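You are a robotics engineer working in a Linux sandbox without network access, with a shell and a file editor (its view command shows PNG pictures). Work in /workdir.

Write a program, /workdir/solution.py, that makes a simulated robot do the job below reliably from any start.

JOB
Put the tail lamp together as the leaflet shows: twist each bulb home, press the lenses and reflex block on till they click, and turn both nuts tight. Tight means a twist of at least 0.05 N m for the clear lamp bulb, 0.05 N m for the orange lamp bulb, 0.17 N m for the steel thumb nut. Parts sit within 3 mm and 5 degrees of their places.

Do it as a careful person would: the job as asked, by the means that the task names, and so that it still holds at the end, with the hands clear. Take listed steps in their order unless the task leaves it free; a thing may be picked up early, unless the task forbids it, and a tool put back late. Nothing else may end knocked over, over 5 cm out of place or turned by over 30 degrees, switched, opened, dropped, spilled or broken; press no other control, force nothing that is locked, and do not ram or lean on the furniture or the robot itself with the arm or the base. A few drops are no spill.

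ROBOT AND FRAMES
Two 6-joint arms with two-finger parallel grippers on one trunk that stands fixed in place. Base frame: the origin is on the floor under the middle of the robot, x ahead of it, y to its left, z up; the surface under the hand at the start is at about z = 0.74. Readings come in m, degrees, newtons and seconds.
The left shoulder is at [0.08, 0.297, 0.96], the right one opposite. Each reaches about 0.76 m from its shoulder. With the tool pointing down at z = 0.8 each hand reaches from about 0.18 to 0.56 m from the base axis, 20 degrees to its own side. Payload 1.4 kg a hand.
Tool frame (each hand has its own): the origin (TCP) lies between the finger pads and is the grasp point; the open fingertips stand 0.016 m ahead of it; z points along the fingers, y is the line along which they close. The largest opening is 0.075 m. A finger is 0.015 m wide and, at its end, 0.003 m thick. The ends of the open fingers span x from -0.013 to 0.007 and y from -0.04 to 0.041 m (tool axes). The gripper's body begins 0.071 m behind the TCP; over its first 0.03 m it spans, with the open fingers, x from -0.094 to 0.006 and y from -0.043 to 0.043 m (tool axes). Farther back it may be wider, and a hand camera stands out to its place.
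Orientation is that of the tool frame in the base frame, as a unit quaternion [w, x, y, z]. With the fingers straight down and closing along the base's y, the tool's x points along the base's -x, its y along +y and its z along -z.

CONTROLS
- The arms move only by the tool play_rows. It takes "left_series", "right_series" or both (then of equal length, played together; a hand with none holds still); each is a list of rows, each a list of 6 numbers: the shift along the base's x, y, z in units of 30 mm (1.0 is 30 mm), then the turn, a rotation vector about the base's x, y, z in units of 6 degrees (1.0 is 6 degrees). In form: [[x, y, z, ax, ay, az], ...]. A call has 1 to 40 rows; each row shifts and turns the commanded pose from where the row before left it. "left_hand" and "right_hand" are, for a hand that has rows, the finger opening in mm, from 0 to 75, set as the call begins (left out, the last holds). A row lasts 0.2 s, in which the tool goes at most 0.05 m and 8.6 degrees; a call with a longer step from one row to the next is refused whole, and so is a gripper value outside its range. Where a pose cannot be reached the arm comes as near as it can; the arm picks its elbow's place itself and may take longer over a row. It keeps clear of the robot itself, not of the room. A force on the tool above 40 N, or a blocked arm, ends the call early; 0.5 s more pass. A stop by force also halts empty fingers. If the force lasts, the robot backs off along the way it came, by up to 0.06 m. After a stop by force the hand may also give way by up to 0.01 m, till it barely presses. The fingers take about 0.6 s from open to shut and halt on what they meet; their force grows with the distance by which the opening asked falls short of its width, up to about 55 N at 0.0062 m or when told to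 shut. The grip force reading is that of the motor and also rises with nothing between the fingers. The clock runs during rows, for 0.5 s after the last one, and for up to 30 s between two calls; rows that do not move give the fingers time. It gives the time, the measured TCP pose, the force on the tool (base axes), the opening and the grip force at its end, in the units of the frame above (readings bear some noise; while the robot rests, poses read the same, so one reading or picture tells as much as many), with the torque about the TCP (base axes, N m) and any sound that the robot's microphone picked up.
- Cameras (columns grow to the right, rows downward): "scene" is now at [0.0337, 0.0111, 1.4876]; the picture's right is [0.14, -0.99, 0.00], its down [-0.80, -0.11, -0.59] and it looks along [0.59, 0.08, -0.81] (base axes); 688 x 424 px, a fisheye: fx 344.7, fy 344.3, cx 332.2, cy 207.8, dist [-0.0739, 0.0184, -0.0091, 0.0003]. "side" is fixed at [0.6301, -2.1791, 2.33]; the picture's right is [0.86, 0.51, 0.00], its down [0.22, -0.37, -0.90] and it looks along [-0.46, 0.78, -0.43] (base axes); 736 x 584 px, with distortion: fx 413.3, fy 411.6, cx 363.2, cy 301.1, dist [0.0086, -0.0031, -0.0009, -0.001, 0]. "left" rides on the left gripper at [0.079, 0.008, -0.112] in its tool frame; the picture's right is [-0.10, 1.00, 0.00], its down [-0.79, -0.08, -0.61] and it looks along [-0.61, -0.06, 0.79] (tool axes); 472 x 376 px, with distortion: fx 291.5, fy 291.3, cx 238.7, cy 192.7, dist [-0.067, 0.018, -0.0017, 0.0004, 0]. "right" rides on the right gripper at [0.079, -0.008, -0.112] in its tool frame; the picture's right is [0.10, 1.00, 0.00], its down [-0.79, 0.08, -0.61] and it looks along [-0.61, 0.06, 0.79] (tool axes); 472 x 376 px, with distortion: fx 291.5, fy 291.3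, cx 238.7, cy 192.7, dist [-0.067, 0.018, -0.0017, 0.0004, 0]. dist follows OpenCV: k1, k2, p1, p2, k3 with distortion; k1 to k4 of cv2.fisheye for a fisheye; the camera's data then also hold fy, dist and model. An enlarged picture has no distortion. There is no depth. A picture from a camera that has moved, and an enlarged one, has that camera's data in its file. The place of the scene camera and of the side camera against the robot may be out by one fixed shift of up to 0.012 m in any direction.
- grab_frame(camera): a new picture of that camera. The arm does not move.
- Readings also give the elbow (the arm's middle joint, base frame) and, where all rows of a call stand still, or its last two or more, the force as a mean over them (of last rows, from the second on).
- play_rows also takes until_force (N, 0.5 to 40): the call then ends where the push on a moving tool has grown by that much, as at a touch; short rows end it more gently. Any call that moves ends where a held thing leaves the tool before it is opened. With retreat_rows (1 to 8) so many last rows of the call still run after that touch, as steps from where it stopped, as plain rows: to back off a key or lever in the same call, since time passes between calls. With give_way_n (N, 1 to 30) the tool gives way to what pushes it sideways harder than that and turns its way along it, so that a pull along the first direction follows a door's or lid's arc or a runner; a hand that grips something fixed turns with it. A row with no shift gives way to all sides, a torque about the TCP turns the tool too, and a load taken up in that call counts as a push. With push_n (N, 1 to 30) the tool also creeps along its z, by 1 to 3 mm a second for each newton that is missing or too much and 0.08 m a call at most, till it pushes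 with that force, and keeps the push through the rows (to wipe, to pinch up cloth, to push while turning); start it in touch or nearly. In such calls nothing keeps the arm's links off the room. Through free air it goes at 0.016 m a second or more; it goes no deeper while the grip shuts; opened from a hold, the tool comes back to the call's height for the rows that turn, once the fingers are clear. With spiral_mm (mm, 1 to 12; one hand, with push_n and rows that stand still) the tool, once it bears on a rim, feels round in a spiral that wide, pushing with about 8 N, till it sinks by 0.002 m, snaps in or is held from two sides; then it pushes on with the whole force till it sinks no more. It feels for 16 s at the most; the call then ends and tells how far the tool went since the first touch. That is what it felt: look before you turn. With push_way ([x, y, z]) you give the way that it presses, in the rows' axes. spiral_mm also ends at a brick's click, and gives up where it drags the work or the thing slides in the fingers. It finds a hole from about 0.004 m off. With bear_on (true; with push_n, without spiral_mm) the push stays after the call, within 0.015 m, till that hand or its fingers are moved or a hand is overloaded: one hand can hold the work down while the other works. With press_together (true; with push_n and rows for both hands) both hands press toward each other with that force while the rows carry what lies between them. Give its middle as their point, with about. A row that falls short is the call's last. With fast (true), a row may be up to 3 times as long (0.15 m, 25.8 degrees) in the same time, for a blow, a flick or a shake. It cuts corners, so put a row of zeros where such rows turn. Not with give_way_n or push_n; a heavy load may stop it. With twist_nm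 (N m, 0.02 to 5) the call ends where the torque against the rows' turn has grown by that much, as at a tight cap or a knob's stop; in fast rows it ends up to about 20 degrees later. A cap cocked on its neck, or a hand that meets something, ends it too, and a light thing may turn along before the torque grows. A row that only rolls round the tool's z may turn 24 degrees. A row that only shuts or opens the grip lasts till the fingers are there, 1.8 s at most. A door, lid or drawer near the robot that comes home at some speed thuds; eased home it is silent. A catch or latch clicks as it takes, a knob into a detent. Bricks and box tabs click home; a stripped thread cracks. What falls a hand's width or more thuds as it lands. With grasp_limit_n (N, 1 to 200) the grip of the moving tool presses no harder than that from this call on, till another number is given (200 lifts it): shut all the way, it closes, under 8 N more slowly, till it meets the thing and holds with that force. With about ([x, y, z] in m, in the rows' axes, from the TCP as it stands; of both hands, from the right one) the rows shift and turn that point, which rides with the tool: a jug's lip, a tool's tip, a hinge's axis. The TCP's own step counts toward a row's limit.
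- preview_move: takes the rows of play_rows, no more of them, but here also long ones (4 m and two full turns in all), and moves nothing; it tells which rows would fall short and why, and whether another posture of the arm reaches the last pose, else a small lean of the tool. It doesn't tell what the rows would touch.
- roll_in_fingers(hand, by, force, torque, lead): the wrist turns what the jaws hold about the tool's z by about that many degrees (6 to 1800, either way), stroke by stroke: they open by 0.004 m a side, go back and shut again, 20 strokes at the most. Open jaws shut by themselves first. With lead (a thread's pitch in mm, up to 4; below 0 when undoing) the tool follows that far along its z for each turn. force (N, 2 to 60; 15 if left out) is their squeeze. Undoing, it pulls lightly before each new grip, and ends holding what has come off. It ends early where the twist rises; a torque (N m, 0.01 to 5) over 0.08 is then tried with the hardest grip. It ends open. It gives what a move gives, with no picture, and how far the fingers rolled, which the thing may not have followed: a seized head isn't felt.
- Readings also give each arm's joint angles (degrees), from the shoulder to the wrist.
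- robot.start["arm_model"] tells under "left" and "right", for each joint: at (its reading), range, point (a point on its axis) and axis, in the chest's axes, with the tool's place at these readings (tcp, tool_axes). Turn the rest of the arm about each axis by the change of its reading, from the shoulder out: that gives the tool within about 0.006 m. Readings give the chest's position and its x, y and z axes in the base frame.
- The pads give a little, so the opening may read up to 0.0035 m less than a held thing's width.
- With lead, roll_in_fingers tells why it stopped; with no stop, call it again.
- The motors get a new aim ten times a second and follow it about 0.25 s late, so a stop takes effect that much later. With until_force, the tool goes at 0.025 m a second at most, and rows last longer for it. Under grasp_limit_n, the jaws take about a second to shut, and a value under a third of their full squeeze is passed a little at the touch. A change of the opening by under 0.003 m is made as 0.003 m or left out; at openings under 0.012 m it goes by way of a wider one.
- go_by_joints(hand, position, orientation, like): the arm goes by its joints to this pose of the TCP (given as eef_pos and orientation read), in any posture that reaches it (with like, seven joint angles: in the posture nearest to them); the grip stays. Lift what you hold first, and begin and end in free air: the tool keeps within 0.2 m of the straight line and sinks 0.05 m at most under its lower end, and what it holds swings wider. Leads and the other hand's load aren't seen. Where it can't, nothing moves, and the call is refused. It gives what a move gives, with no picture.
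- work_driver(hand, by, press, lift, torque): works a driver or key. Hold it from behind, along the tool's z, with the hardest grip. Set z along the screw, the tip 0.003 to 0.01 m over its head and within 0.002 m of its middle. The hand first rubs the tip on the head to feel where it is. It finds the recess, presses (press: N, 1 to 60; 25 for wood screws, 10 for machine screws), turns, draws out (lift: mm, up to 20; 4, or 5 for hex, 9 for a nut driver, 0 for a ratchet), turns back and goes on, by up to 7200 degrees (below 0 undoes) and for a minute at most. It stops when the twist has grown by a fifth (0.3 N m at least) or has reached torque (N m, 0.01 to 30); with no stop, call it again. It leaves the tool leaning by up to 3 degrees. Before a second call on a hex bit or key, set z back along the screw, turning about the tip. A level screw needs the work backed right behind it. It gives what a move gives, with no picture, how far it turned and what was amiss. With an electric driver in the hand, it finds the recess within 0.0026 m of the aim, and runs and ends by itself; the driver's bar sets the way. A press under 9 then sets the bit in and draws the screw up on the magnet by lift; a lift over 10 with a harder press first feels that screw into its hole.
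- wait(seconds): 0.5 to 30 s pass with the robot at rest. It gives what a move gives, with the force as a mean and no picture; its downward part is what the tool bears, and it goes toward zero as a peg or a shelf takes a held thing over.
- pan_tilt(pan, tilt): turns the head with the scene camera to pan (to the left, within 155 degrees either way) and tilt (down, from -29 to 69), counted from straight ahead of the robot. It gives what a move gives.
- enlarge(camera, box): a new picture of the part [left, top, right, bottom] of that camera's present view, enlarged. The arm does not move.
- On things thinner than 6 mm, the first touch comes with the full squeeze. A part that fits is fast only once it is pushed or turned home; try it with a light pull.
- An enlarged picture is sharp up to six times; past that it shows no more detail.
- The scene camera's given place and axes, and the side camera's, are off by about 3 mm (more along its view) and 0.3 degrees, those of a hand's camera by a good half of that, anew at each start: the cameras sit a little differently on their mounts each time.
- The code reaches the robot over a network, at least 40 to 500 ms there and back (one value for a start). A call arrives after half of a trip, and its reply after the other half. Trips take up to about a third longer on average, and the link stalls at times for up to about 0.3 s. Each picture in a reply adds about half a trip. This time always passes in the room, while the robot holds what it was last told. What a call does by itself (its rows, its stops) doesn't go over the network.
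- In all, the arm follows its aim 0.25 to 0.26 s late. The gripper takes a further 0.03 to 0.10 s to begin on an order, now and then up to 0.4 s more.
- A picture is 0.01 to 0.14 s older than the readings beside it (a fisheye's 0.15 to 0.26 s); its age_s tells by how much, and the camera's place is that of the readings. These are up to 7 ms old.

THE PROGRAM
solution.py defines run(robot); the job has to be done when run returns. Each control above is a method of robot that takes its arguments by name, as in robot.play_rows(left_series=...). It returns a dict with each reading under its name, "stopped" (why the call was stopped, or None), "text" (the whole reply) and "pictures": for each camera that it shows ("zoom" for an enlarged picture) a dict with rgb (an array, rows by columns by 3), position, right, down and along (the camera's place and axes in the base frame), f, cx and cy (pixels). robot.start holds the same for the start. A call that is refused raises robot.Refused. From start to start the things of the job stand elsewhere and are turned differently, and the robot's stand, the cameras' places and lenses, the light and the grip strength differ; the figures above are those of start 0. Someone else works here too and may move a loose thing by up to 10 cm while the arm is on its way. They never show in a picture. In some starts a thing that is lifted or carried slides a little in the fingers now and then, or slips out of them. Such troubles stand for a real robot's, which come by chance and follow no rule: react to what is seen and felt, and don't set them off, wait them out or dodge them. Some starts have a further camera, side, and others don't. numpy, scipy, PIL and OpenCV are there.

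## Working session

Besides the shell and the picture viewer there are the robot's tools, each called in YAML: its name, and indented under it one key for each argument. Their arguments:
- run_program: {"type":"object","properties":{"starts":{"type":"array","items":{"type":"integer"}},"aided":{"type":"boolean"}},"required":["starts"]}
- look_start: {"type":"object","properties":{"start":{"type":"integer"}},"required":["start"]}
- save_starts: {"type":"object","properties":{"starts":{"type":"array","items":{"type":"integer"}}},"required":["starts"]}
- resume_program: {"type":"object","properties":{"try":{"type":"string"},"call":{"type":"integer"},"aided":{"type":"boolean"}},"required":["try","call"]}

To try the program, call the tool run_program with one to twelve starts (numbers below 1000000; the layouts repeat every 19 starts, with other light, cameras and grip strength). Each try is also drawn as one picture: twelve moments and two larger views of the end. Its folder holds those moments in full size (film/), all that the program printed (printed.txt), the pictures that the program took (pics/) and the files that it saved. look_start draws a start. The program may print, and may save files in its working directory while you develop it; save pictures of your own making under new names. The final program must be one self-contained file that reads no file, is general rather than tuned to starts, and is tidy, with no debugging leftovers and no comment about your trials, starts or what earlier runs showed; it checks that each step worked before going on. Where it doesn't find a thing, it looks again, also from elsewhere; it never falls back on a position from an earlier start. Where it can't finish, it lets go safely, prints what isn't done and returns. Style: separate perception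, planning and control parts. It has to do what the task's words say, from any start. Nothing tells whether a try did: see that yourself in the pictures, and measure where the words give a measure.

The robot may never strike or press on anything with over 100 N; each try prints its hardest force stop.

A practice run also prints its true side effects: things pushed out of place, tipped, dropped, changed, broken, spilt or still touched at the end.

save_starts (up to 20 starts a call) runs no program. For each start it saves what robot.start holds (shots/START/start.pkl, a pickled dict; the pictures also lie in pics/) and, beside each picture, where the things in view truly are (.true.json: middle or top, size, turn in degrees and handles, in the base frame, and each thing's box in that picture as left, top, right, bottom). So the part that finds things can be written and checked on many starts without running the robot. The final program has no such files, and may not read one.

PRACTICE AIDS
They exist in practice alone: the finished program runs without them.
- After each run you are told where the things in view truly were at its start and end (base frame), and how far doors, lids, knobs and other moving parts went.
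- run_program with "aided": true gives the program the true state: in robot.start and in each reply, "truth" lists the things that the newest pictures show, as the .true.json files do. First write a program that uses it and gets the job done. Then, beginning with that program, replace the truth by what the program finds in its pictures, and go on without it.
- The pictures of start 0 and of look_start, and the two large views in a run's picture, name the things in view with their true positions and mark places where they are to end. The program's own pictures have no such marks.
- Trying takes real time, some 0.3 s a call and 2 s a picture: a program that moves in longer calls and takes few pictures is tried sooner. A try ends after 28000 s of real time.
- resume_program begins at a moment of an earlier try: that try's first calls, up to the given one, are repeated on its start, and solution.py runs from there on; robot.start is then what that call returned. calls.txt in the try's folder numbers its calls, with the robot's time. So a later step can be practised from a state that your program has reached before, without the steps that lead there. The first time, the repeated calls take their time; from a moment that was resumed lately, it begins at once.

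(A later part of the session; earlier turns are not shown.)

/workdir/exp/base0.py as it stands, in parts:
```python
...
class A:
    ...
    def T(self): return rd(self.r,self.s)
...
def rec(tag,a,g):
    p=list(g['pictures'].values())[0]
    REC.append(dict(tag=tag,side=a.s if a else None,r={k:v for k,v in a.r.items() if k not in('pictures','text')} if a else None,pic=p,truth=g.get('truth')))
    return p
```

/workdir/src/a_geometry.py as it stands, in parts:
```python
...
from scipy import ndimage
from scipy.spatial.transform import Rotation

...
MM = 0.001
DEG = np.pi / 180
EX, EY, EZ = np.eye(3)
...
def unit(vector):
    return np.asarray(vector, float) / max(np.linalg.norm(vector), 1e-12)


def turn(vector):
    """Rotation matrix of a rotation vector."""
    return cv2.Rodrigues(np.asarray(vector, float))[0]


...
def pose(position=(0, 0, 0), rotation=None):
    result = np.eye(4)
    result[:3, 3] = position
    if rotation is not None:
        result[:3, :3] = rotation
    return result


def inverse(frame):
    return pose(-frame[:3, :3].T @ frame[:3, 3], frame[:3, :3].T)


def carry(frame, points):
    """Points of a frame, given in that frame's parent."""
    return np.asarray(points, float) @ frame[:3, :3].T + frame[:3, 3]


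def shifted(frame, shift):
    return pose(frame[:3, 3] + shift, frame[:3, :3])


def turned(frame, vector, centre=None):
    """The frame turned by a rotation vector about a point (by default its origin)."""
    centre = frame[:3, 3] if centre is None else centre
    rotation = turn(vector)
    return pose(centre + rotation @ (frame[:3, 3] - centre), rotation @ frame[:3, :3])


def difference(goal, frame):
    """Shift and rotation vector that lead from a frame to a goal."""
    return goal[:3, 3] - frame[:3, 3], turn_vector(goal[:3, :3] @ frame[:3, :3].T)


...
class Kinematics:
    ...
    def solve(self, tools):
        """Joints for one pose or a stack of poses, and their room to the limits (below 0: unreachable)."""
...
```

View /workdir/view/a.png

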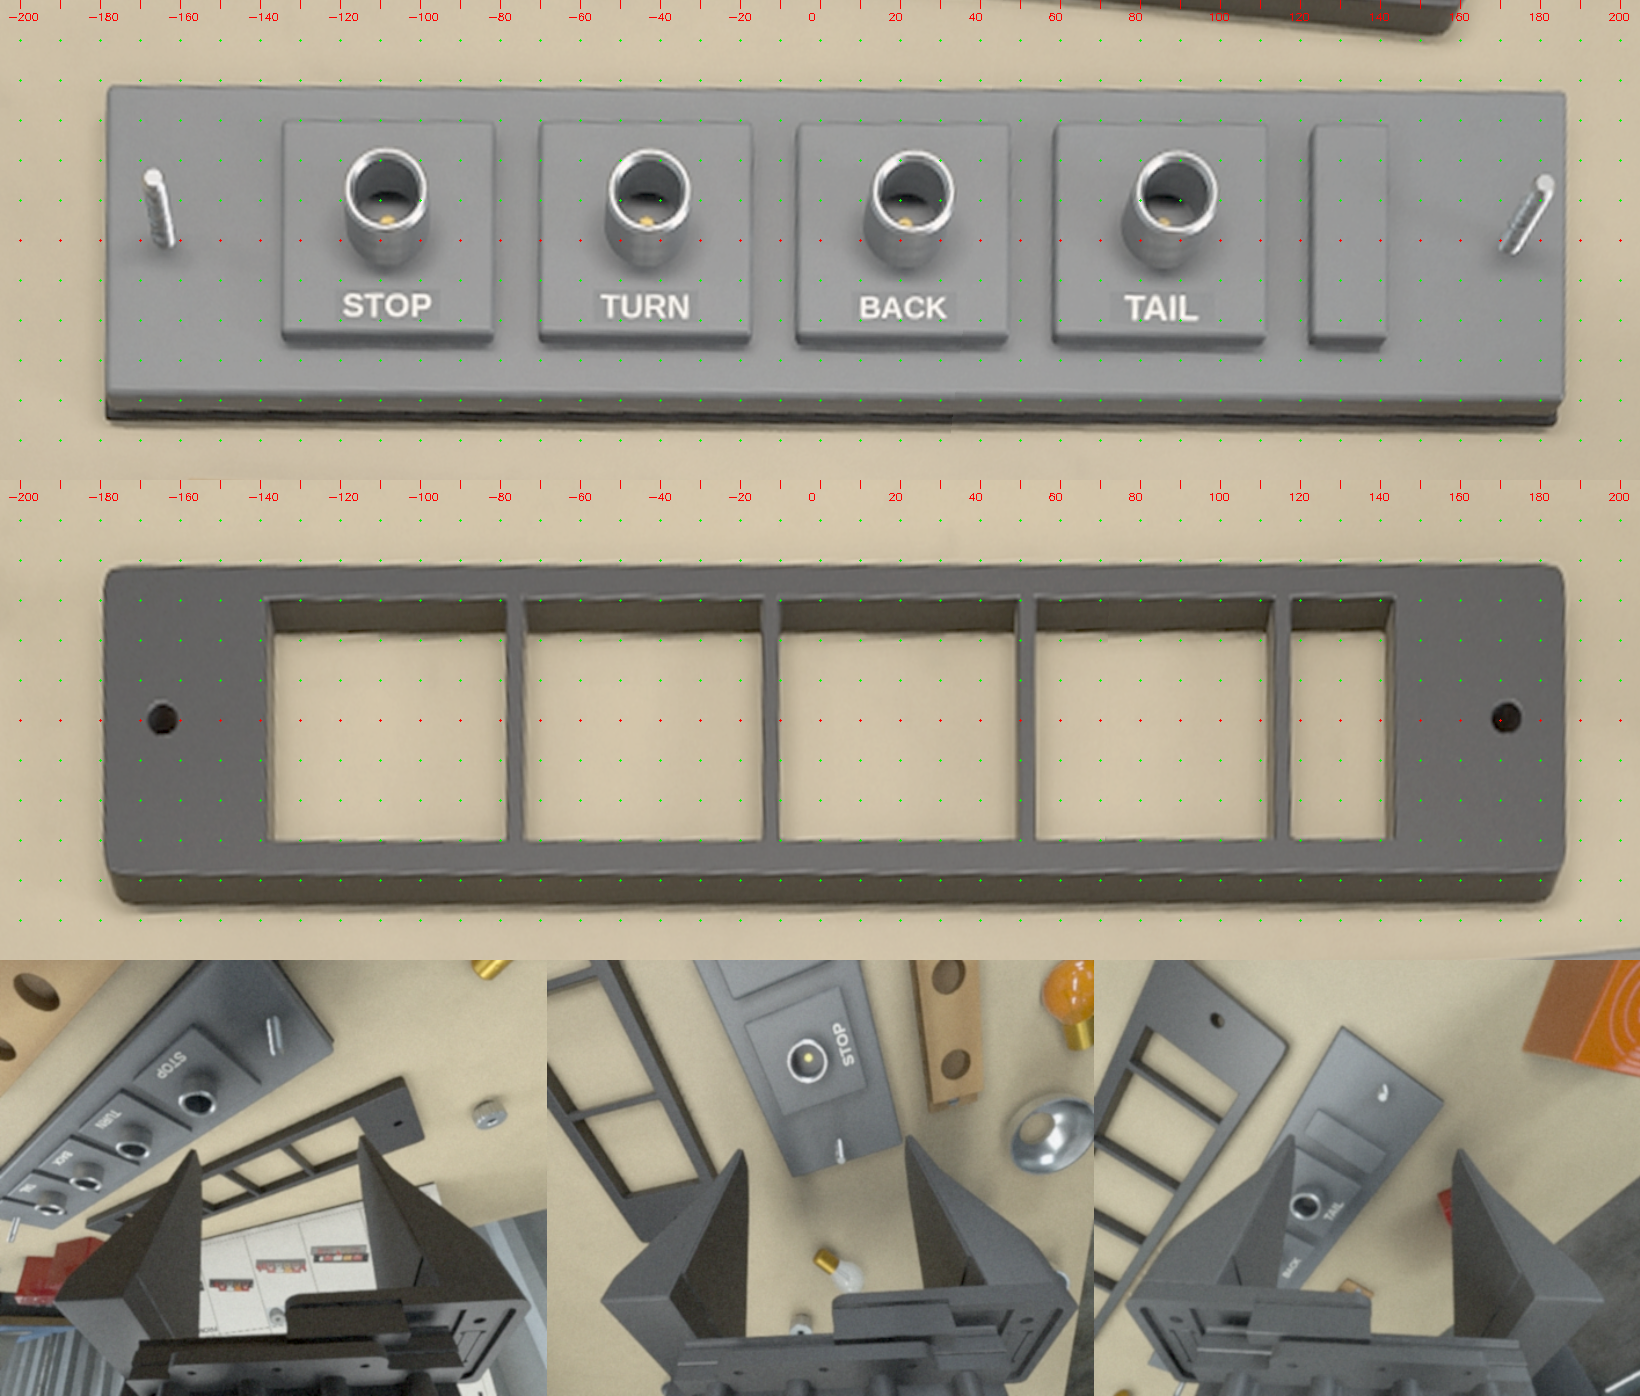

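```bash
cd /workdir && sed -i 's/^from scipy.spatial.transform import Rotation/from scipy.spatial import ConvexHull\nfrom scipy.spatial.transform import Rotation/' src/a_geometry.py && cat > src/b_shapes.py <<'E'
# =============================================================================
# Shapes: edges for the cameras, convex solids for hiding and for collisions.
# Shapes are drawn in millimetres and kept in metres.
# =============================================================================


class Solid:
    """A convex body. One with an open top can be looked into from above."""

    def __init__(self, corners, open_top=False):
        hull = ConvexHull(np.asarray(corners, float) * MM)
        self.corners = hull.points[hull.vertices]
        self.triangles = hull.points[hull.simplices]
        planes = np.unique(hull.equations.round(7), axis=0)
        self.normals, self.offsets = planes[:, :3], planes[:, 3]
        self.low, self.high = self.corners.min(0), self.corners.max(0)
        self.open_top = open_top

    def distance(self, points):
        """A lower bound of each point's distance; below 0 inside."""
        faces = (points @ self.normals.T + self.offsets).max(-1)
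        box = np.linalg.norm(np.maximum(np.maximum(self.low - points, points - self.high), 0), axis=-1)
        return np.where(faces > 0, np.maximum(faces, box), faces)

    def hides(self, eye, points, swell):
        """Whether the body, swollen by so much, lies between the eye and each point."""
        hidden = np.zeros(len(points), bool)
        rays, middle = points - eye, (self.low + self.high) / 2 - eye
        share = np.clip(rays @ middle / np.sum(rays * rays, 1), 0, 1)
        radius = np.linalg.norm(self.high - self.low) / 2 + 2 * abs(swell)
        near = np.linalg.norm(rays * share[:, None] - middle, axis=1) < radius
        if not near.any():
            return hidden
        start = points[near] @ self.normals.T + self.offsets - swell
        slope = eye @ self.normals.T + self.offsets - swell - start
        cross = -start / np.where(slope == 0, 1e-12, slope)
        leaving = np.where(slope >= 0, cross, 1.0)
        entry = np.where(slope < 0, cross, 0.0).max(1).clip(0)
        blocked = entry < leaving.min(1)
        if self.open_top:
            blocked &= ~((entry == 0) & (self.normals[leaving.argmin(1), 2] > 0.99))
        hidden[near] = blocked
        return hidden

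    def surface(self, spacing):
        """Points spread over the body's skin."""
        points = []
        for a, b, c in self.triangles:
            count = int(max(np.linalg.norm(b - a), np.linalg.norm(c - a)) / spacing * 2) + 1
            u, v = np.triu_indices(count + 1)
            points.append(a + np.outer(u / count, b - a) + np.outer(1 - v / count, c - a))
        points = np.vstack([self.corners] + points)
        first = np.unique(np.round(points / spacing), axis=0, return_index=True)[1]
        return np.vstack([self.corners, points[first[first >= len(self.corners)]]])


def box_corners(x, y, z):
    return list(itertools.product(x, y, z))


def round_corners(profile, x=0.0, count=12):
    """Corners of a body of revolution about an upright axis; the profile lists (radius, height)."""
    angles = np.arange(count) * 2 * np.pi / count
    return [(x + r * np.cos(a), r * np.sin(a), z) for r, z in profile for a in angles]


class Shape:
    """Edges, outlines and solids of a rigid thing."""

    def __init__(self):
        self.edges = np.zeros((0, 15))      # middle, tangent, two face normals, fillet, weight, length
        self.profiles = np.zeros((0, 7))    # x, radius, height, outward and upward normal, weight, length
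        self.solids = []

    def _add_edges(self, points, tangents, first, second, fillet, weight, step):
        tangents, first, second = (np.broadcast_to(v, points.shape) for v in (tangents, first, second))
        middles = (points - fillet * (first + second)) * MM
        extras = np.tile([fillet * MM, weight, step * MM], (len(points), 1))
        self.edges = np.vstack([self.edges, np.hstack([middles, tangents, first, second, extras])])

    def line(self, start, end, first, second, fillet=0.0, weight=1.0, trim=1.5):
        """A straight edge between two faces with these normals."""
        start, way = np.asarray(start, float), np.subtract(end, start)
        lengths = np.arange(trim, np.linalg.norm(way) - trim, 1.0)
        self._add_edges(start + np.outer(lengths, unit(way)), unit(way), first, second, fillet, weight, 1.0)

    def ring(self, x, radius, height, outward=1.0, upward=1.0, fillet=0.0, weight=1.0):
        """A level round edge between a flat face and a wall; with outward 0 it is a mark on the face."""
        count = max(int(8 * radius), 40)
        angles = np.arange(count) * 2 * np.pi / count
        out = np.stack([np.cos(angles), np.sin(angles), 0 * angles], axis=1)
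        self._add_edges(out * radius + [x, 0, height], np.cross(EZ, out), upward * EZ,
                        outward * out if outward else upward * EZ, fillet, weight, 2 * np.pi * radius / count)

    def rectangle(self, x, half_x, half_y, height, outward=1.0, upward=1.0, **style):
        """Four level edges between a flat face and walls."""
        for normal, out, along in ((EX, half_x, half_y), (-EX, half_x, half_y),
                                   (EY, half_y, half_x), (-EY, half_y, half_x)):
            middle, way = normal * out + [x, 0, height], np.cross(EZ, normal) * along
            self.line(middle - way, middle + way, upward * EZ, outward * normal, **style)

    def block(self, x, half_x, half_y, bottom, top, fillet=0.0, weight=1.0, foot=0.4):
        """An upright box; foot weighs its lower edges."""
        self.rectangle(x, half_x, half_y, top, fillet=fillet, weight=weight)
        self.rectangle(x, half_x, half_y, bottom, upward=-1.0, weight=weight * foot)
        for a, b in itertools.product((-1, 1), repeat=2):
            self.line((x + a * half_x, b * half_y, bottom), (x + a * half_x, b * half_y, top),
                      a * EX, b * EY, fillet, weight)
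        self.solids.append(Solid(box_corners((x - half_x, x + half_x), (-half_y, half_y), (bottom, top))))

    def lathe(self, x, profile, weight=1.0):
        """A smooth body of revolution; the profile lists (radius, height) from below."""
        for start, end in zip(profile, profile[1:]):
            way = np.subtract(end, start)
            for length in np.arange(0.4, np.linalg.norm(way), 0.8):
                r, z = (start + unit(way) * length) * MM
                self.profiles = np.vstack([self.profiles, [x * MM, r, z, unit(way)[1], -unit(way)[0],
                                                           weight, 0.8 * MM]])
        self.solids.append(Solid(round_corners(profile, x, 10)))

    def contours(self, eye):
        """What an eye sees: points, normals of their planes of sight, weights and lengths."""
        middle, tangent, first, second = (self.edges[:, i:i + 3] for i in (0, 3, 6, 9))
        fillet, weight, length = self.edges[:, 12:].T
        sight = eye - middle
        sight /= np.linalg.norm(sight, axis=1, keepdims=True)
        facing = (np.sum(first * sight, 1) > 0.03).astype(int) + (np.sum(second * sight, 1) > 0.03)
        normal = np.cross(tangent, sight)
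        sine = np.linalg.norm(normal, axis=1) + 1e-9
        normal *= (np.where(np.sum(normal * (first + second), 1) < 0, -1, 1) / sine)[:, None]
        points = middle + fillet[:, None] * np.where(facing[:, None] == 1, normal, (first + second) * 0.707)
        weight = weight * np.where((facing == 2) & (fillet > 0), 0.5, 1.0)
        rows = [np.column_stack([points, normal, weight, length * sine])[facing > 0]]

        x, radius, height, outward, upward, weight, length = self.profiles.T
        cosine = (outward * radius - upward * (eye[2] - height)) / (outward * np.hypot(eye[0] - x, eye[1]) + 1e-12)
        for side in (-1, 1):
            angle = np.arctan2(eye[1], eye[0] - x) + side * np.arccos(np.clip(cosine, -1, 1))
            cos, sin = np.cos(angle), np.sin(angle)
            rows.append(np.column_stack([x + radius * cos, radius * sin, height, outward * cos, outward * sin,
                                         upward, weight, length])[np.abs(cosine) < 1])
        rows = np.vstack(rows)
        return rows[:, :3], rows[:, 3:6], rows[:, 6], rows[:, 7]


@dataclass(eq=False)
class Thing:
    """A shape at a place. swell is how much wider it may be than drawn, for what it hides."""
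    kind: str
    shape: Shape
    frame: np.ndarray
    swell: float = 1 * MM

    @property
    def position(self):
        return self.frame[:3, 3]

    def at(self, frame):
        return Thing(self.kind, self.shape, frame, self.swell)

    def distance(self, points):
        local = carry(inverse(self.frame), points)
        return np.min([solid.distance(local) for solid in self.shape.solids], axis=0)

    def hides(self, eye, points, swell):
        back = inverse(self.frame)
        eye, points = carry(back, eye), carry(back, points)
        return np.any([solid.hides(eye, points, swell) for solid in self.shape.solids], axis=0)
E
cat > src/d_vision.py <<'E'
# =============================================================================
# Perception: pictures, and laying the shapes' edges onto them
# =============================================================================

OPPONENTS = np.array([[1 / 3, 1 / 3, 1 / 3], [0.6, -0.6, 0.0], [0.4, 0.4, -0.8]], np.float32)
PLAIN_EDGE = 0.02


class View:
    """A picture without distortion, and the pose of its camera (axes: right, down, along)."""

    def __init__(self, picture, frame):
        self.rgb, self.frame = picture["rgb"], frame
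        self.focal, self.centre = picture["f"], np.array([picture["cx"], picture["cy"]])
        self.size = np.array(self.rgb.shape[1::-1])
        self.smooth = cv2.GaussianBlur(self.rgb.astype(np.float32), (0, 0), 0.7)

    @property
    def eye(self):
        return self.frame[:3, 3]

    def project(self, points):
        local = carry(inverse(self.frame), points)
        depth = np.maximum(local[..., 2], 1e-4)
        return self.centre + self.focal * local[..., :2] / depth[..., None], depth

    def contains(self, pixels, border=3):
        return np.all((pixels > border) & (pixels < self.size - 1 - border), axis=-1)

    def colours(self, pixels):
        return cv2.remap(self.smooth, pixels.astype(np.float32), None, cv2.INTER_LINEAR,
                         borderMode=cv2.BORDER_REPLICATE)

    def contrast(self, pixels, normals, reach):
        """Edge strength at whole steps from -reach to reach along each normal."""
        lines = pixels[:, None] + np.arange(-reach - 1, reach + 2)[:, None] * normals[:, None]
        along = normals[:, None, ::-1] * [1.3, -1.3]
        colour = (self.colours(lines - along) + self.colours(lines) + self.colours(lines + along)) / 3
        slope = (colour[:, 2:] - colour[:, :-2]) @ OPPONENTS.T / 2
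        level = cv2.blur(colour.mean(-1), (15, 1))[:, 1:-1]
        return np.linalg.norm(slope, axis=-1) / (level + 30)


class Outline:
    """The edge points that some things should show in a view."""

    def __init__(self, view, things, screens=(), spacing=3.0):
        rows = [np.zeros((0, 8))]
        for index, thing in enumerate(things):
            points, normals, weights, lengths = thing.shape.contours(carry(inverse(thing.frame), view.eye))
            points, normals = carry(thing.frame, points), normals @ thing.frame[:3, :3].T
            pixels, depth = view.project(points)
            steps = np.cumsum(np.minimum(lengths * view.focal / depth / spacing, 1))
            keep = (np.diff(np.floor(steps), prepend=0) > 0) & view.contains(pixels) & (depth > 0.03)
            row = np.column_stack([points, normals, weights, np.full(len(points), index)])[keep]
            if len(row):
                rows.append(row[~thing.hides(view.eye, row[:, :3], -0.8 * MM)])
        rows = np.vstack(rows)
        for index, thing in enumerate([*things, *screens]):
            if len(rows):
                rows = rows[~thing.hides(view.eye, rows[:, :3], thing.swell) | (rows[:, 7] == index)]
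        self.view = view
        self.points, self.planes, self.weights = rows[:, :3], rows[:, 3:6], rows[:, 6]
        self.owners = rows[:, 7].astype(int)
        flat = self.planes @ view.frame[:3, :2]
        self.normals = flat / np.linalg.norm(flat, axis=1, keepdims=True)
        self.scale = view.focal / view.project(self.points)[1] / np.linalg.norm(flat, axis=1)

    def jacobian(self, pivot):
        """Pixels that each point moves across its edge for a small shift and turn about the pivot."""
        return np.hstack([self.planes, np.cross(self.points - pivot, self.planes)]) * self.scale[:, None]

    def contrast(self, motion, reach):
        if not len(self.points):
            return np.zeros((0, 2 * reach + 1), np.float32)
        return self.view.contrast(self.view.project(carry(motion, self.points))[0], self.normals, reach)


def spread(shift, angle, axes=None):
    """Covariance of a pose from the deviations of its shift and turn, along these axes."""
    basis = np.kron(np.eye(2), np.eye(3) if axes is None else axes)
    return basis @ np.diag(np.r_[np.ones(3) * shift, np.ones(3) * angle] ** 2) @ basis.T


def small_motion(step, pivot):
    return shifted(turned(np.eye(4), step[3:], pivot), step[:3])


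def edge_peaks(contrast):
    """How sure an edge is at each inner step of the profiles (0 to 1), and its exact place."""
    before, here, after = contrast[:, :-2], contrast[:, 1:-1], contrast[:, 2:]
    sure = np.where((here >= before) & (here > after), here ** 2 / (here ** 2 + PLAIN_EDGE ** 2), 0)
    reach = here.shape[1] // 2
    fraction = 0.5 * (after - before) / np.maximum(2 * here - before - after, 1e-6)
    return sure, np.arange(-reach, reach + 1) + np.clip(fraction, -0.5, 0.5)


@dataclass
class Fit:
    motion: np.ndarray          # carries the things to where they are seen
    step: np.ndarray            # the same as a shift and a turn about the pivot
    information: np.ndarray     # what the pictures tell about that step
    surprise: float             # its size in deviations of the prior
    matched: np.ndarray         # for each thing, the weight of the edge points found
    expected: np.ndarray        # and of those looked for

    def support(self, index=slice(None)):
        return np.sum(self.matched[index]) / (np.sum(self.expected[index]) + 3)


def coarse_step(outlines, pivot, root):
    """The best of many poses from the prior, in the units of the prior's root."""
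    moves = np.vstack([o.jacobian(pivot) for o in outlines]) @ root
    weights = np.concatenate([o.weights for o in outlines])
    reach = int(np.clip(3 * np.percentile(np.linalg.norm(moves, axis=1), 80) + 3, 5, 70))
    sure = edge_peaks(np.vstack([o.contrast(np.eye(4), reach + 1) for o in outlines]))[0] ** 2
    some = slice(None, None, len(moves) // 350 + 1)
    moves, weights, sure = moves[some].astype(np.float32), weights[some] / weights[some].sum(), sure[some]
    sizes, modes = np.linalg.eigh(moves.T @ (moves * weights[:, None]))
    sizes = np.sqrt(np.maximum(sizes, 1e-6))
    random = np.random.default_rng(0)
    best, width, starts = np.zeros((1, 6)), 1.3 * sizes.max(), np.arange(len(moves)) * sure.shape[1]
    while True:
        blur = max(width / 4, 1.0)
        kernel = np.exp(-0.5 * (np.arange(-int(3 * blur), int(3 * blur) + 1) / blur) ** 2)
        padded = np.pad(sure, ((0, 0), (len(kernel) // 2,) * 2))
        soft = np.max([padded[:, i:i + sure.shape[1]] * k for i, k in enumerate(kernel)], axis=0)
        soft[:, [0, -1]] = 0
        noise = random.normal(size=(1500, 6)) * np.minimum(width / sizes, 1.3 if len(best) == 1 else 0.5)
        tries = np.vstack([best, best[random.integers(len(best), size=1500)] + noise @ modes.T])
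        columns = np.clip(tries.astype(np.float32) @ moves.T + reach + 0.5, 0, 2 * reach).astype(np.int32)
        score = soft.ravel()[columns + starts] @ weights - 0.004 * np.sum(tries ** 2, 1)
        best = tries[np.argsort(-score)[:25]]
        if width < 2:
            return best[0]
        width /= 2


def align(views, things, screens, pivot, prior, search=True):
    """The rigid motion that lays the things' edges onto those in the views.

    prior is the covariance of that motion about the pivot; screens only hide."""
    values, vectors = np.linalg.eigh(prior)
    root = vectors * np.sqrt(np.maximum(values, 0))
    outlines = [Outline(view, things, screens) for view in views]
    state, drawn, nothing = np.zeros(6), np.eye(4), np.zeros(len(things))
    if search and sum(len(o.points) for o in outlines) >= 8:
        state = coarse_step(outlines, pivot, root)
        drawn = small_motion(root @ state, pivot)
        outlines = [Outline(view, [t.at(drawn @ t.frame) for t in things], screens) for view in views]
    if sum(len(o.points) for o in outlines) < 8:
        return Fit(np.eye(4), np.zeros(6), np.zeros((6, 6)), 0.0, nothing, nothing)
    jacobian = np.vstack([o.jacobian(carry(drawn, pivot)) for o in outlines])
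    weights = np.concatenate([o.weights for o in outlines])
    owners = np.concatenate([o.owners for o in outlines])
    moves, rows = jacobian @ root, np.arange(len(weights))
    for width in (3.0, 2.2, 1.6, 1.2, 0.9, 0.9, 0.9):
        motion = small_motion(root @ state, pivot) @ inverse(drawn)
        contrast = np.vstack([o.contrast(motion, 8) for o in outlines])
        sure, places = edge_peaks(contrast)
        choice = (sure * np.sqrt(contrast[:, 1:-1]) * np.exp(-0.5 * (places / (1.3 * width)) ** 2)).argmax(1)
        sure, offsets = sure[rows, choice], places[rows, choice]
        change = np.zeros(6)
        for _ in range(3):
            trust = weights * sure * np.exp(-0.5 * ((offsets - moves @ change) / width) ** 2)
            change = np.linalg.solve(moves.T @ (moves * trust[:, None]) + np.eye(6),
                                     moves.T @ (trust * offsets) - state)
        state = state + change
    found = weights * np.minimum(sure / 0.4, 1) ** 2 * (np.abs(offsets - moves @ change) < 1.3)
    return Fit(small_motion(root @ state, pivot), root @ state, jacobian.T @ (jacobian * trust[:, None]),
               np.linalg.norm(state), np.bincount(owners, found, len(things)),
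               np.bincount(owners, weights, len(things)))
E
cat > dev/pshapes.py <<'E'
D=dict(pl_hx=183,pl_hy=39,pl_top=8,g_top=2.5,g_hx=184,g_hy=40,boss_h=26.6,boss_top=13,bay0=-112,pitch=64,bx=127,bb_hx=9.6,sock_r=10,sock_ri=8,sock_top=30,stud_x=169,stud_r=2.4,
 rim_hx=183,rim_hy=39,rim_top=12,win=30,winb=13,hole=3.8,
 ref_r=25,ref_ri=23.6,ref_top=23,ref_hole=11,ref_holez=1,
 cap_r=7.5,cap_top=17,gl_r=12.5,gl_z=35,gl_top=48,nut_r=10.7,nut_top=16,nut_h=3.2,lens=29,lens_top=57.5,blk_x=12,blk_y=29,blk_top=25,
 rk_hx=90,rk_hy=16,rk_top=14,rk_p=46,rk_r=8.7,rk_ear=100,rk_eart=3)
def plate_shape(d):
    s=Shape(); d=type('d',(),d)
    s.block(0,d.pl_hx,d.pl_hy,d.g_top,d.pl_top,fillet=1.0,foot=0.2)
    s.rectangle(0,d.g_hx,d.g_hy,0,upward=-1.0,weight=0.5)
    for k in range(4):
        x=d.bay0+k*d.pitch
        s.block(x,d.boss_h,d.boss_h,d.pl_top,d.boss_top,fillet=1.0,foot=1.0)
        s.lathe(x,[(d.sock_r,d.boss_top),(d.sock_r,d.sock_top)],weight=0.5)
        s.ring(x,d.sock_r,d.sock_top,fillet=0.3); s.ring(x,d.sock_ri,d.sock_top,outward=-1.0,fillet=0.3)
    s.block(d.bx,d.bb_hx,d.boss_h,d.pl_top,d.boss_top,fillet=1.0,foot=1.0)
    for x in (-d.stud_x,d.stud_x):
        s.lathe(x,[(d.stud_r,d.pl_top),(d.stud_r,37)]); s.ring(x,d.stud_r-.3,37,weight=.5)
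    return s
def rim_shape(d):
    s=Shape(); d=type('d',(),d)
    s.rectangle(0,d.rim_hx,d.rim_hy,d.rim_top,fillet=0.7,trim=6); s.rectangle(0,d.rim_hx,d.rim_hy,0,upward=-1.0,weight=.4,trim=6)
    wins=[(d.bay0+k*d.pitch,d.win) for k in range(4)]+[(d.bx,d.winb)]
    for x,h in wins:
        s.rectangle(x,h,d.win,d.rim_top,outward=-1.0,fillet=.7); s.rectangle(x,h,d.win,0,outward=-1.0,upward=-1.0,weight=.4)
    for x in (-d.stud_x,d.stud_x): s.ring(x,d.hole,d.rim_top,outward=-1.0)
    b=[-d.rim_hx]+[x+k*h for x,h in wins for k in (-1,1)]+[d.rim_hx]
    s.solids+=[Solid(box_corners(x,(-d.rim_hy,d.rim_hy),(0,d.rim_top))) for x in zip(b[::2],b[1::2])]
    s.solids+=[Solid(box_corners((-d.rim_hx,d.rim_hx),(k*d.win,k*d.rim_hy),(0,d.rim_top))) for k in (-1,1)]
    return s
def reflector_shape(d):
    s=Shape(); d=type('d',(),d)
    s.ring(0,d.ref_r,d.ref_top); s.ring(0,d.ref_ri,d.ref_top,outward=0,weight=.5); s.ring(0,d.ref_hole,d.ref_holez,outward=0)
    s.solids.append(Solid(round_corners([(14,-1),(21,8),(25,18),(25,23)]),open_top=True))
    return s
def bulb_shape(d):
    s=Shape(); d=type('d',(),d)
    s.lathe(0,[(d.cap_r,0),(d.cap_r,d.cap_top)]); s.ring(0,d.cap_r,0,upward=-1.0,fillet=.8); s.ring(0,d.cap_r,d.cap_top,upward=0.0)
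    s.lathe(0,[(7.3,d.cap_top),(d.gl_r*.93,d.gl_z-5.5)]+[(d.gl_r*np.cos(a),d.gl_z+(d.gl_top-d.gl_z)*np.sin(a)) for a in np.linspace(0,1.5,7)])
    return s
def nut_shape(d):
    s=Shape(); d=type('d',(),d)
    s.ring(0,d.nut_r,d.nut_top); s.ring(0,d.nut_h,d.nut_top,outward=0,weight=2); s.lathe(0,[(d.nut_r,0),(d.nut_r,d.nut_top)],weight=.3)
    return s
def lens_shape(d):
    s=Shape(); s.block(0,d['lens'],d['lens'],0,d['lens_top'],fillet=1.0); return s
def block_shape(d):
    s=Shape(); s.block(0,d['blk_x'],d['blk_y'],0,d['blk_top'],fillet=1.0); return s
def rack_shape(d):
    s=Shape(); d=type('d',(),d); s.block(0,d.rk_hx,d.rk_hy,0,d.rk_top)
    for k in range(4): s.ring((k-1.5)*d.rk_p,d.rk_r,d.rk_top,outward=-1.0)
    return s
MAKE=dict(plate=plate_shape,rim=rim_shape,reflector=reflector_shape,bulb=bulb_shape,nut=nut_shape,lens=lens_shape,block=block_shape,rack=rack_shape)
def finger_shape(k):
    s=Shape()
    cuts=[(16,-4,3),(-9,-30,7),(-37,-60,18),(-57,-96,26),(-71,-96,26)]
    for a,b in zip(cuts,cuts[1:]):
        s.solids.append(Solid([c for z,x,y in (a,b) for c in box_corners((x,6.5),(0,k*y),(z,))]))
    return s
def palm_shape():
    s=Shape(); s.solids.append(Solid(box_corners((-98,7),(-46,46),(-95,-60)))); return s
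FING={k:finger_shape(k) for k in (-1,1)}; PALM=palm_shape()
def hand_things(T,op): return [Thing('hand',FING[k],T@pose([0,k*op/2,0]),2*MM) for k in (-1,1)]+[Thing('hand',PALM,T,2*MM)]
def cam_frame(p):
    U,_,V=np.linalg.svd(np.stack([p['right'],p['down'],p['along']],1)); return pose(p['position'],U@V)
def rd(r,s):
    o=r[s+'_orientation']; return pose(r[s+'_eef_pos'],Rotation.from_quat([*o[1:],o[0]]).as_matrix())
def draw(view,things,screens=(),sc=2,gamma=.7):
    im=cv2.resize((255*(view.rgb[:,:,::-1]/255)**gamma).astype(np.uint8),None,fx=sc,fy=sc,interpolation=cv2.INTER_CUBIC)
    o=Outline(view,things,screens,spacing=5)
    for p in view.project(o.points)[0]: cv2.circle(im,tuple((((p+.5)*sc-.5)*16).astype(int)),12,(0,255,0),-1,cv2.LINE_AA,4)
    for t in screens:
        for s in t.shape.solids:
            px,d=view.project(carry(t.frame,s.corners))
            if d.min()>.01: cv2.polylines(im,[cv2.convexHull((px*sc).astype(np.int32))],True,(255,0,255),1)
    return im
E
cat > dev/fit0.py <<'E'
for f in ('src/a_geometry.py','src/b_shapes.py','src/d_vision.py','dev/pshapes.py'): exec(open(f).read())
import pickle,time
np.set_printoptions(precision=2,suppress=True,linewidth=200)
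R=pickle.load(open('runs/005_start18/rec.pkl','rb'))
SH={k:f(D) for k,f in MAKE.items()}
tr=R[0]['truth']; tr=tr['things'] if isinstance(tr,dict) else tr
things=[]
for x in tr:
    k=x['name'].split()[-1]
    F=pose([*x['centre'][:2],.74],turn(EZ*x['yaw']*DEG))
    things.append(Thing(k,SH[k],F))
sv=[View(r['pic'],cam_frame(r['pic'])) for r in R[1:8]]
t=time.time(); f=align(sv,[t for t in things if t.kind!='bulb'],[],things[0].position,spread(.008,.4*DEG)); print(time.time()-t,f.step*1e3,f.matched/(f.expected+1e-9))
for v in sv: v.frame=inverse(f.motion)@v.frame
things.append(Thing('rack',SH['rack'],things[0].frame@pose([-.06,-.115,0])))
for t in things:
    oth=[o for o in things if o is not t and o.kind not in('bulb','rack')]
    c=[t.frame]
    if t.kind=='bulb': c=[pose(t.position+[0,0,.011],turn(EZ*a*DEG)@turn(EY*81*DEG))@pose([0,0,-.024]) for a in range(0,360,30)]
    if t.kind=='rack': c=[t.frame@pose([a,b,0]) for a in (-.04,-.02,0,.02,.04,.06) for b in (-.02,0,.02)]
    fs=[(align(sv,[t.at(F)],oth,t.position,spread([.003,.003,1e-5] if t.kind!='rack' else [.01,.01,1e-5],[1e-5,1e-5,10*DEG if t.kind=='bulb' else 2*DEG])),F) for F in c]
    f,F=max(fs,key=lambda a:a[0].support()); t.frame=f.motion@F
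    print(t.kind,f.step[:2]*1e3,round(f.step[5]/DEG,2),round(f.support(),2))
print(inverse(things[0].frame)@things[-1].frame*1e3)
hv=[]
for i,r in enumerate(R):
    if r['side'] is None or r['tag']=='raw': continue
    s=r['side']; T=rd(r['r'],s); v=View(r['pic'],cam_frame(r['pic']))
    if hv and hv[-1]['clock']==r['r']['clock']: hv[-1]['views'].append(v)
    else: hv.append(dict(i=i,side=s,T=T,views=[v],clock=r['r']['clock'],r=r['r']))
for h in hv:
    t=time.time(); T=h['T']
    f=align(h['views'][:1],things,hand_things(T,.075),T[:3,3],spread(.006,2.5*DEG))
    h['E']=E=inverse(f.motion); 
    for v in h['views']: v.frame=E@v.frame
    d,w=difference(E@T,T)
    print(h['i'],h['side'],'%.2fs'%(time.time()-t),'sup %.2f'%f.support(),int(f.expected.sum()),'tool-axes err',T[:3,:3].T@d*1e3,T[:3,:3].T@w/DEG,'world',d*1e3,w/DEG)
pickle.dump(dict(things=[(t.kind,t.frame) for t in things],sv=[v.__dict__ for v in sv],hv=[{**h,'views':[v.__dict__ for v in h['views']]} for h in hv]),open('dev/fit0.pkl','wb'))
cv2.imwrite('view/a.png',np.hstack([draw(h['views'][0],things,hand_things(h['E']@h['T'],.075)) for h in hv if h['i'] in (9,69)]))
E
python3 dev/fit0.py
```

```text
0.7847070693969727 [-0.25 -3.79  2.16  1.01 11.53  1.75] [0.57 0.75 0.8  0.69 0.41 0.95 0.94 0.44 0.55 0.96 0.44]
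plate [ 1.41 -0.12] -0.34 0.72
reflector [-0.54  0.07] -0.0 0.87
reflector [ 0.09 -0.61] -0.0 0.83
reflector [ 0.89 -1.11] -0.0 0.71
reflector [3.7  0.46] -0.0 0.92
rim [-0.14  0.04] -0.02 0.94
bulb [-0.56  1.27] -15.04 0.88
bulb [-0.01  0.57] 22.45 0.79
bulb [0.19 0.15] 5.4 0.84
bulb [ 1.44 -0.26] 29.33 0.86
lens [-0.31  0.2 ] -0.95 0.97
lens [-1.88  0.53] 0.68 0.88
lens [-2.24  0.46] -0.4 0.78
lens [-0.62 -0.16] 0.42 0.94
block [-0.44  1.31] -0.86 0.94
rack [11.93 16.01] -3.25 0.52
[[ 998.71   50.77    0.    -73.93]
 [ -50.77  998.71   -0.    -84.12]
 [  -0.      0.   1000.     -0.  ]
 [   0.      0.      0.   1000.  ]]
8 left 0.11s sup 0.86 1122 tool-axes err [5.29 1.71 3.79] [-2.34 -0.3   2.99] world [-1.59  2.8  -5.91] [ 2.97 -1.9  -1.44]
9 left 0.10s sup 0.77 1121 tool-axes err [2.29 3.16 4.42] [-2.53 -0.26  2.89] world [ 1.32  2.89 -4.97] [ 3.   -1.87 -1.53]
12 left 0.08s sup 0.78 911 tool-axes err [0.88 2.55 2.7 ] [-1.75 -1.74  2.9 ] world [ 0.05  2.61 -2.79] [ 3.27 -1.09 -1.63]
13 left 0.10s sup 0.64 1224 tool-axes err [ 3.94  3.67 -4.61] [0.08 2.63 1.84] world [1.21 6.68 2.07] [ 2.76  0.23 -1.63]
14 left 0.10s sup 0.67 1124 tool-axes err [4.5  3.32 4.72] [-2.24 -0.24  3.18] world [ 1.13  3.13 -6.51] [ 3.19 -1.98 -1.03]
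17 left 0.09s sup 0.74 1105 tool-axes err [-0.33  2.09  3.25] [-2.76 -0.29  2.73] world [ 1.53  1.55 -3.2 ] [ 2.52 -1.65 -2.46]
20 left 0.08s sup 0.71 943 tool-axes err [ 2.32 -1.21  1.82] [-1.23 -3.26  2.5 ] world [ 0.83 -2.73 -1.41] [ 3.32  0.33 -2.69]
21 left 0.09s sup 0.71 867 tool-axes err [ 4.94  2.85 -2.38] [1.98 0.72 2.83] world [5.21 0.92 3.19] [ 2.28  1.11 -2.45]
22 left 0.09s sup 0.85 1032 tool-axes err [5.33 3.3  5.32] [-2.53 -0.08  3.13] world [ 0.41  3.9  -7.23] [ 2.9  -2.35 -1.51]
23 left 0.11s sup 0.67 1284 tool-axes err [5.19 4.72 0.08] [-2.62  0.47  2.96] world [-0.78  6.59 -2.27] [ 3.16 -1.85 -1.56]
26 left 0.10s sup 0.69 1240 tool-axes err [1.26 3.05 4.04] [-2.2  -2.03  3.1 ] world [ 0.81  3.07 -4.14] [ 3.53 -1.91 -1.58]
27 left 0.10s sup 0.60 1224 tool-axes err [ 5.94  2.99 -2.15] [-0.42  2.48  2.15] world [ 1.58  6.72 -1.05] [ 2.73 -0.85 -1.66]
28 left 0.11s sup 0.59 1307 tool-axes err [ 6.59  1.82 -5.79] [-2.68  1.48  2.36] world [-5.78  6.84  0.28] [ 3.72 -1.04 -0.12]
31 left 0.10s sup 0.71 1208 tool-axes err [ 1.48 -1.23  2.34] [-1.03 -3.33  2.37] world [ 0.6  -2.15 -2.05] [ 3.37 -0.46 -2.49]
32 left 0.11s sup 0.76 1272 tool-axes err [7.33 3.09 3.41] [2.66 0.12 3.23] world [ 8.25  1.58 -2.11] [ 2.74  1.61 -2.73]
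34 left 0.07s sup 0.66 601 tool-axes err [ 0.13  2.09 -1.1 ] [-2.62  0.34  2.92] world [1.   1.83 1.11] [ 2.4  -1.08 -2.94]
37 left 0.06s sup 0.74 482 tool-axes err [ 0.21 -0.45 -1.61] [-2.13  0.35  2.63] world [-0.26 -0.44  1.61] [ 2.15  0.14 -2.64]
40 left 0.04s sup 0.71 165 tool-axes err [  4.06  -3.24 -10.14] [-0.55  1.87  0.32] world [-3.26 -4.16 10.1 ] [ 0.09  1.94 -0.31]
43 left 0.08s sup 0.69 642 tool-axes err [ 0.55  1.38 -2.05] [-2.38  0.71  2.38] world [-0.02  1.48  2.06] [ 2.46 -0.14 -2.4 ]
46 left 0.09s sup 0.70 725 tool-axes err [ 2.07  3.43 -3.55] [-2.12  0.52  2.77] world [0.78 3.94 3.54] [ 1.93 -1.06 -2.76]
49 left 0.05s sup 0.81 392 tool-axes err [-2.09 -0.58  4.73] [-2.21 -0.88  2.53] world [ 1.97 -0.97 -4.72] [ 2.01 -1.29 -2.52]
52 left 0.04s sup 0.90 191 tool-axes err [ 2.69 -3.56  1.75] [-1.48  0.26  2.66] world [-1.71 -3.45 -2.86] [ 2.61  0.08 -1.58]
55 left 0.04s sup 0.89 274 tool-axes err [ 1.12 -4.2   0.2 ] [-2.12  0.61  2.6 ] world [-1.24 -4.14 -0.49] [ 2.74  0.48 -1.97]
57 right 0.07s sup 0.89 847 tool-axes err [ 4.15  0.05 -2.55] [ 1.52 -3.28  0.07] world [-4.77 -0.97  0.13] [-0.56 -3.48 -0.82]
58 right 0.08s sup 0.75 1016 tool-axes err [1.63 0.74 0.16] [ 1.75 -3.48  0.14] world [-1.52  0.43 -0.84] [-0.75 -3.72 -0.88]
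61 right 0.09s sup 0.68 1155 tool-axes err [ 1.8  -1.63 -2.71] [ 1.88 -1.26 -1.14] world [-0.53 -3.3   1.43] [-0.36 -2.51  0.04]
62 right 0.08s sup 0.70 827 tool-axes err [ 2.39 -1.14 -4.08] [-0.54 -2.95  0.89] world [-4.18  0.91  2.33] [-0.58 -3.03 -0.51]
63 right 0.09s sup 0.66 1002 tool-axes err [ 1.22  1.53 -1.23] [ 1.52 -3.48 -0.01] world [-2.01  1.14  0.17] [-0.43 -3.65 -0.95]
66 right 0.09s sup 0.87 903 tool-axes err [0.86 1.53 3.48] [ 1.76 -3.49  0.09] world [-0.83  1.38 -3.55] [-0.97 -3.78 -0.26]
69 right 0.08s sup 0.80 688 tool-axes err [-2.53 -1.58  1.08] [3.43 1.84 0.61] world [ 0.11  2.79 -1.5 ] [ 0.28 -3.93 -0.01]
70 right 0.07s sup 0.75 720 tool-axes err [ 2.73 -1.55 -0.26] [-1.39 -1.41 -0.06] world [-1.19  2.83  0.7 ] [-1.57 -1.18 -0.16]
71 right 0.08s sup 0.87 946 tool-axes err [ 1.96  1.85 -1.05] [ 1.98 -2.81 -0.03] world [-2.82  0.65 -0.03] [-0.28 -3.29 -0.95]
72 right 0.10s sup 0.69 1316 tool-axes err [0.43 1.66 0.15] [ 2.32 -3.04  0.06] world [-1.05  1.33 -0.32] [-0.45 -3.64 -1.05]
75 right 0.10s sup 0.70 1342 tool-axes err [-2.92  1.04 -2.49] [ 2.31 -0.33 -0.67] world [-0.48  1.59  3.62] [-0.6  -2.28 -0.57]
76 right 0.11s sup 0.67 1305 tool-axes err [ 2.19  2.08 -0.41] [ 0.1  -3.76  1.06] world [-1.6   2.49 -0.74] [-0.4  -3.76 -0.97]
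77 right 0.11s sup 0.64 1303 tool-axes err [-0.03  2.3  -0.18] [ 1.92 -3.16 -0.34] world [-1.12  2.01  0.15] [-0.07 -3.59 -0.95]
80 right 0.12s sup 0.69 1431 tool-axes err [-0.68  3.4  -1.7 ] [ 1.75 -1.94  0.07] world [-1.1   3.27  1.73] [-0.66 -2.52 -0.22]
83 right 0.10s sup 0.71 1145 tool-axes err [-2.79 -6.72 -1.14] [ 1.24  2.23 -0.11] world [2.41 6.93 0.62] [-0.63 -2.45  0.32]
84 right 0.09s sup 0.73 1032 tool-axes err [ 2.68 -1.26  5.86] [-3.02 -1.71 -0.54] world [-1.76  3.42 -5.32] [-1.29 -3.27  0.03]
86 right 0.05s sup 0.85 413 tool-axes err [ 3.65  1.37 -2.74] [ 1.46 -2.98  0.12] world [-4.24  1.37  1.69] [-1.38 -2.98 -0.5 ]
89 right 0.06s sup 0.65 476 tool-axes err [ 1.86 -0.08  1.59] [ 1.97 -2.69  0.32] world [-1.87  0.12 -1.58] [-2.24 -2.47 -0.31]
92 right 0.04s sup 0.85 254 tool-axes err [ 2.81 -2.53 -1.27] [ 1.18 -1.24  0.62] world [-3.81 -1.05  0.49] [-1.4  -0.73 -0.9 ]
95 right 0.04s sup 0.83 306 tool-axes err [ 3.42 -2.67 -1.44] [ 0.5  -2.16 -0.07] world [-4.14 -1.89  0.49] [-0.92 -2.02 -0.07]
98 right 0.07s sup 0.69 654 tool-axes err [-1.72  1.46  1.3 ] [ 1.93 -1.83  0.4 ] world [ 1.11  1.96 -1.3 ] [-1.19 -2.38 -0.4 ]
```

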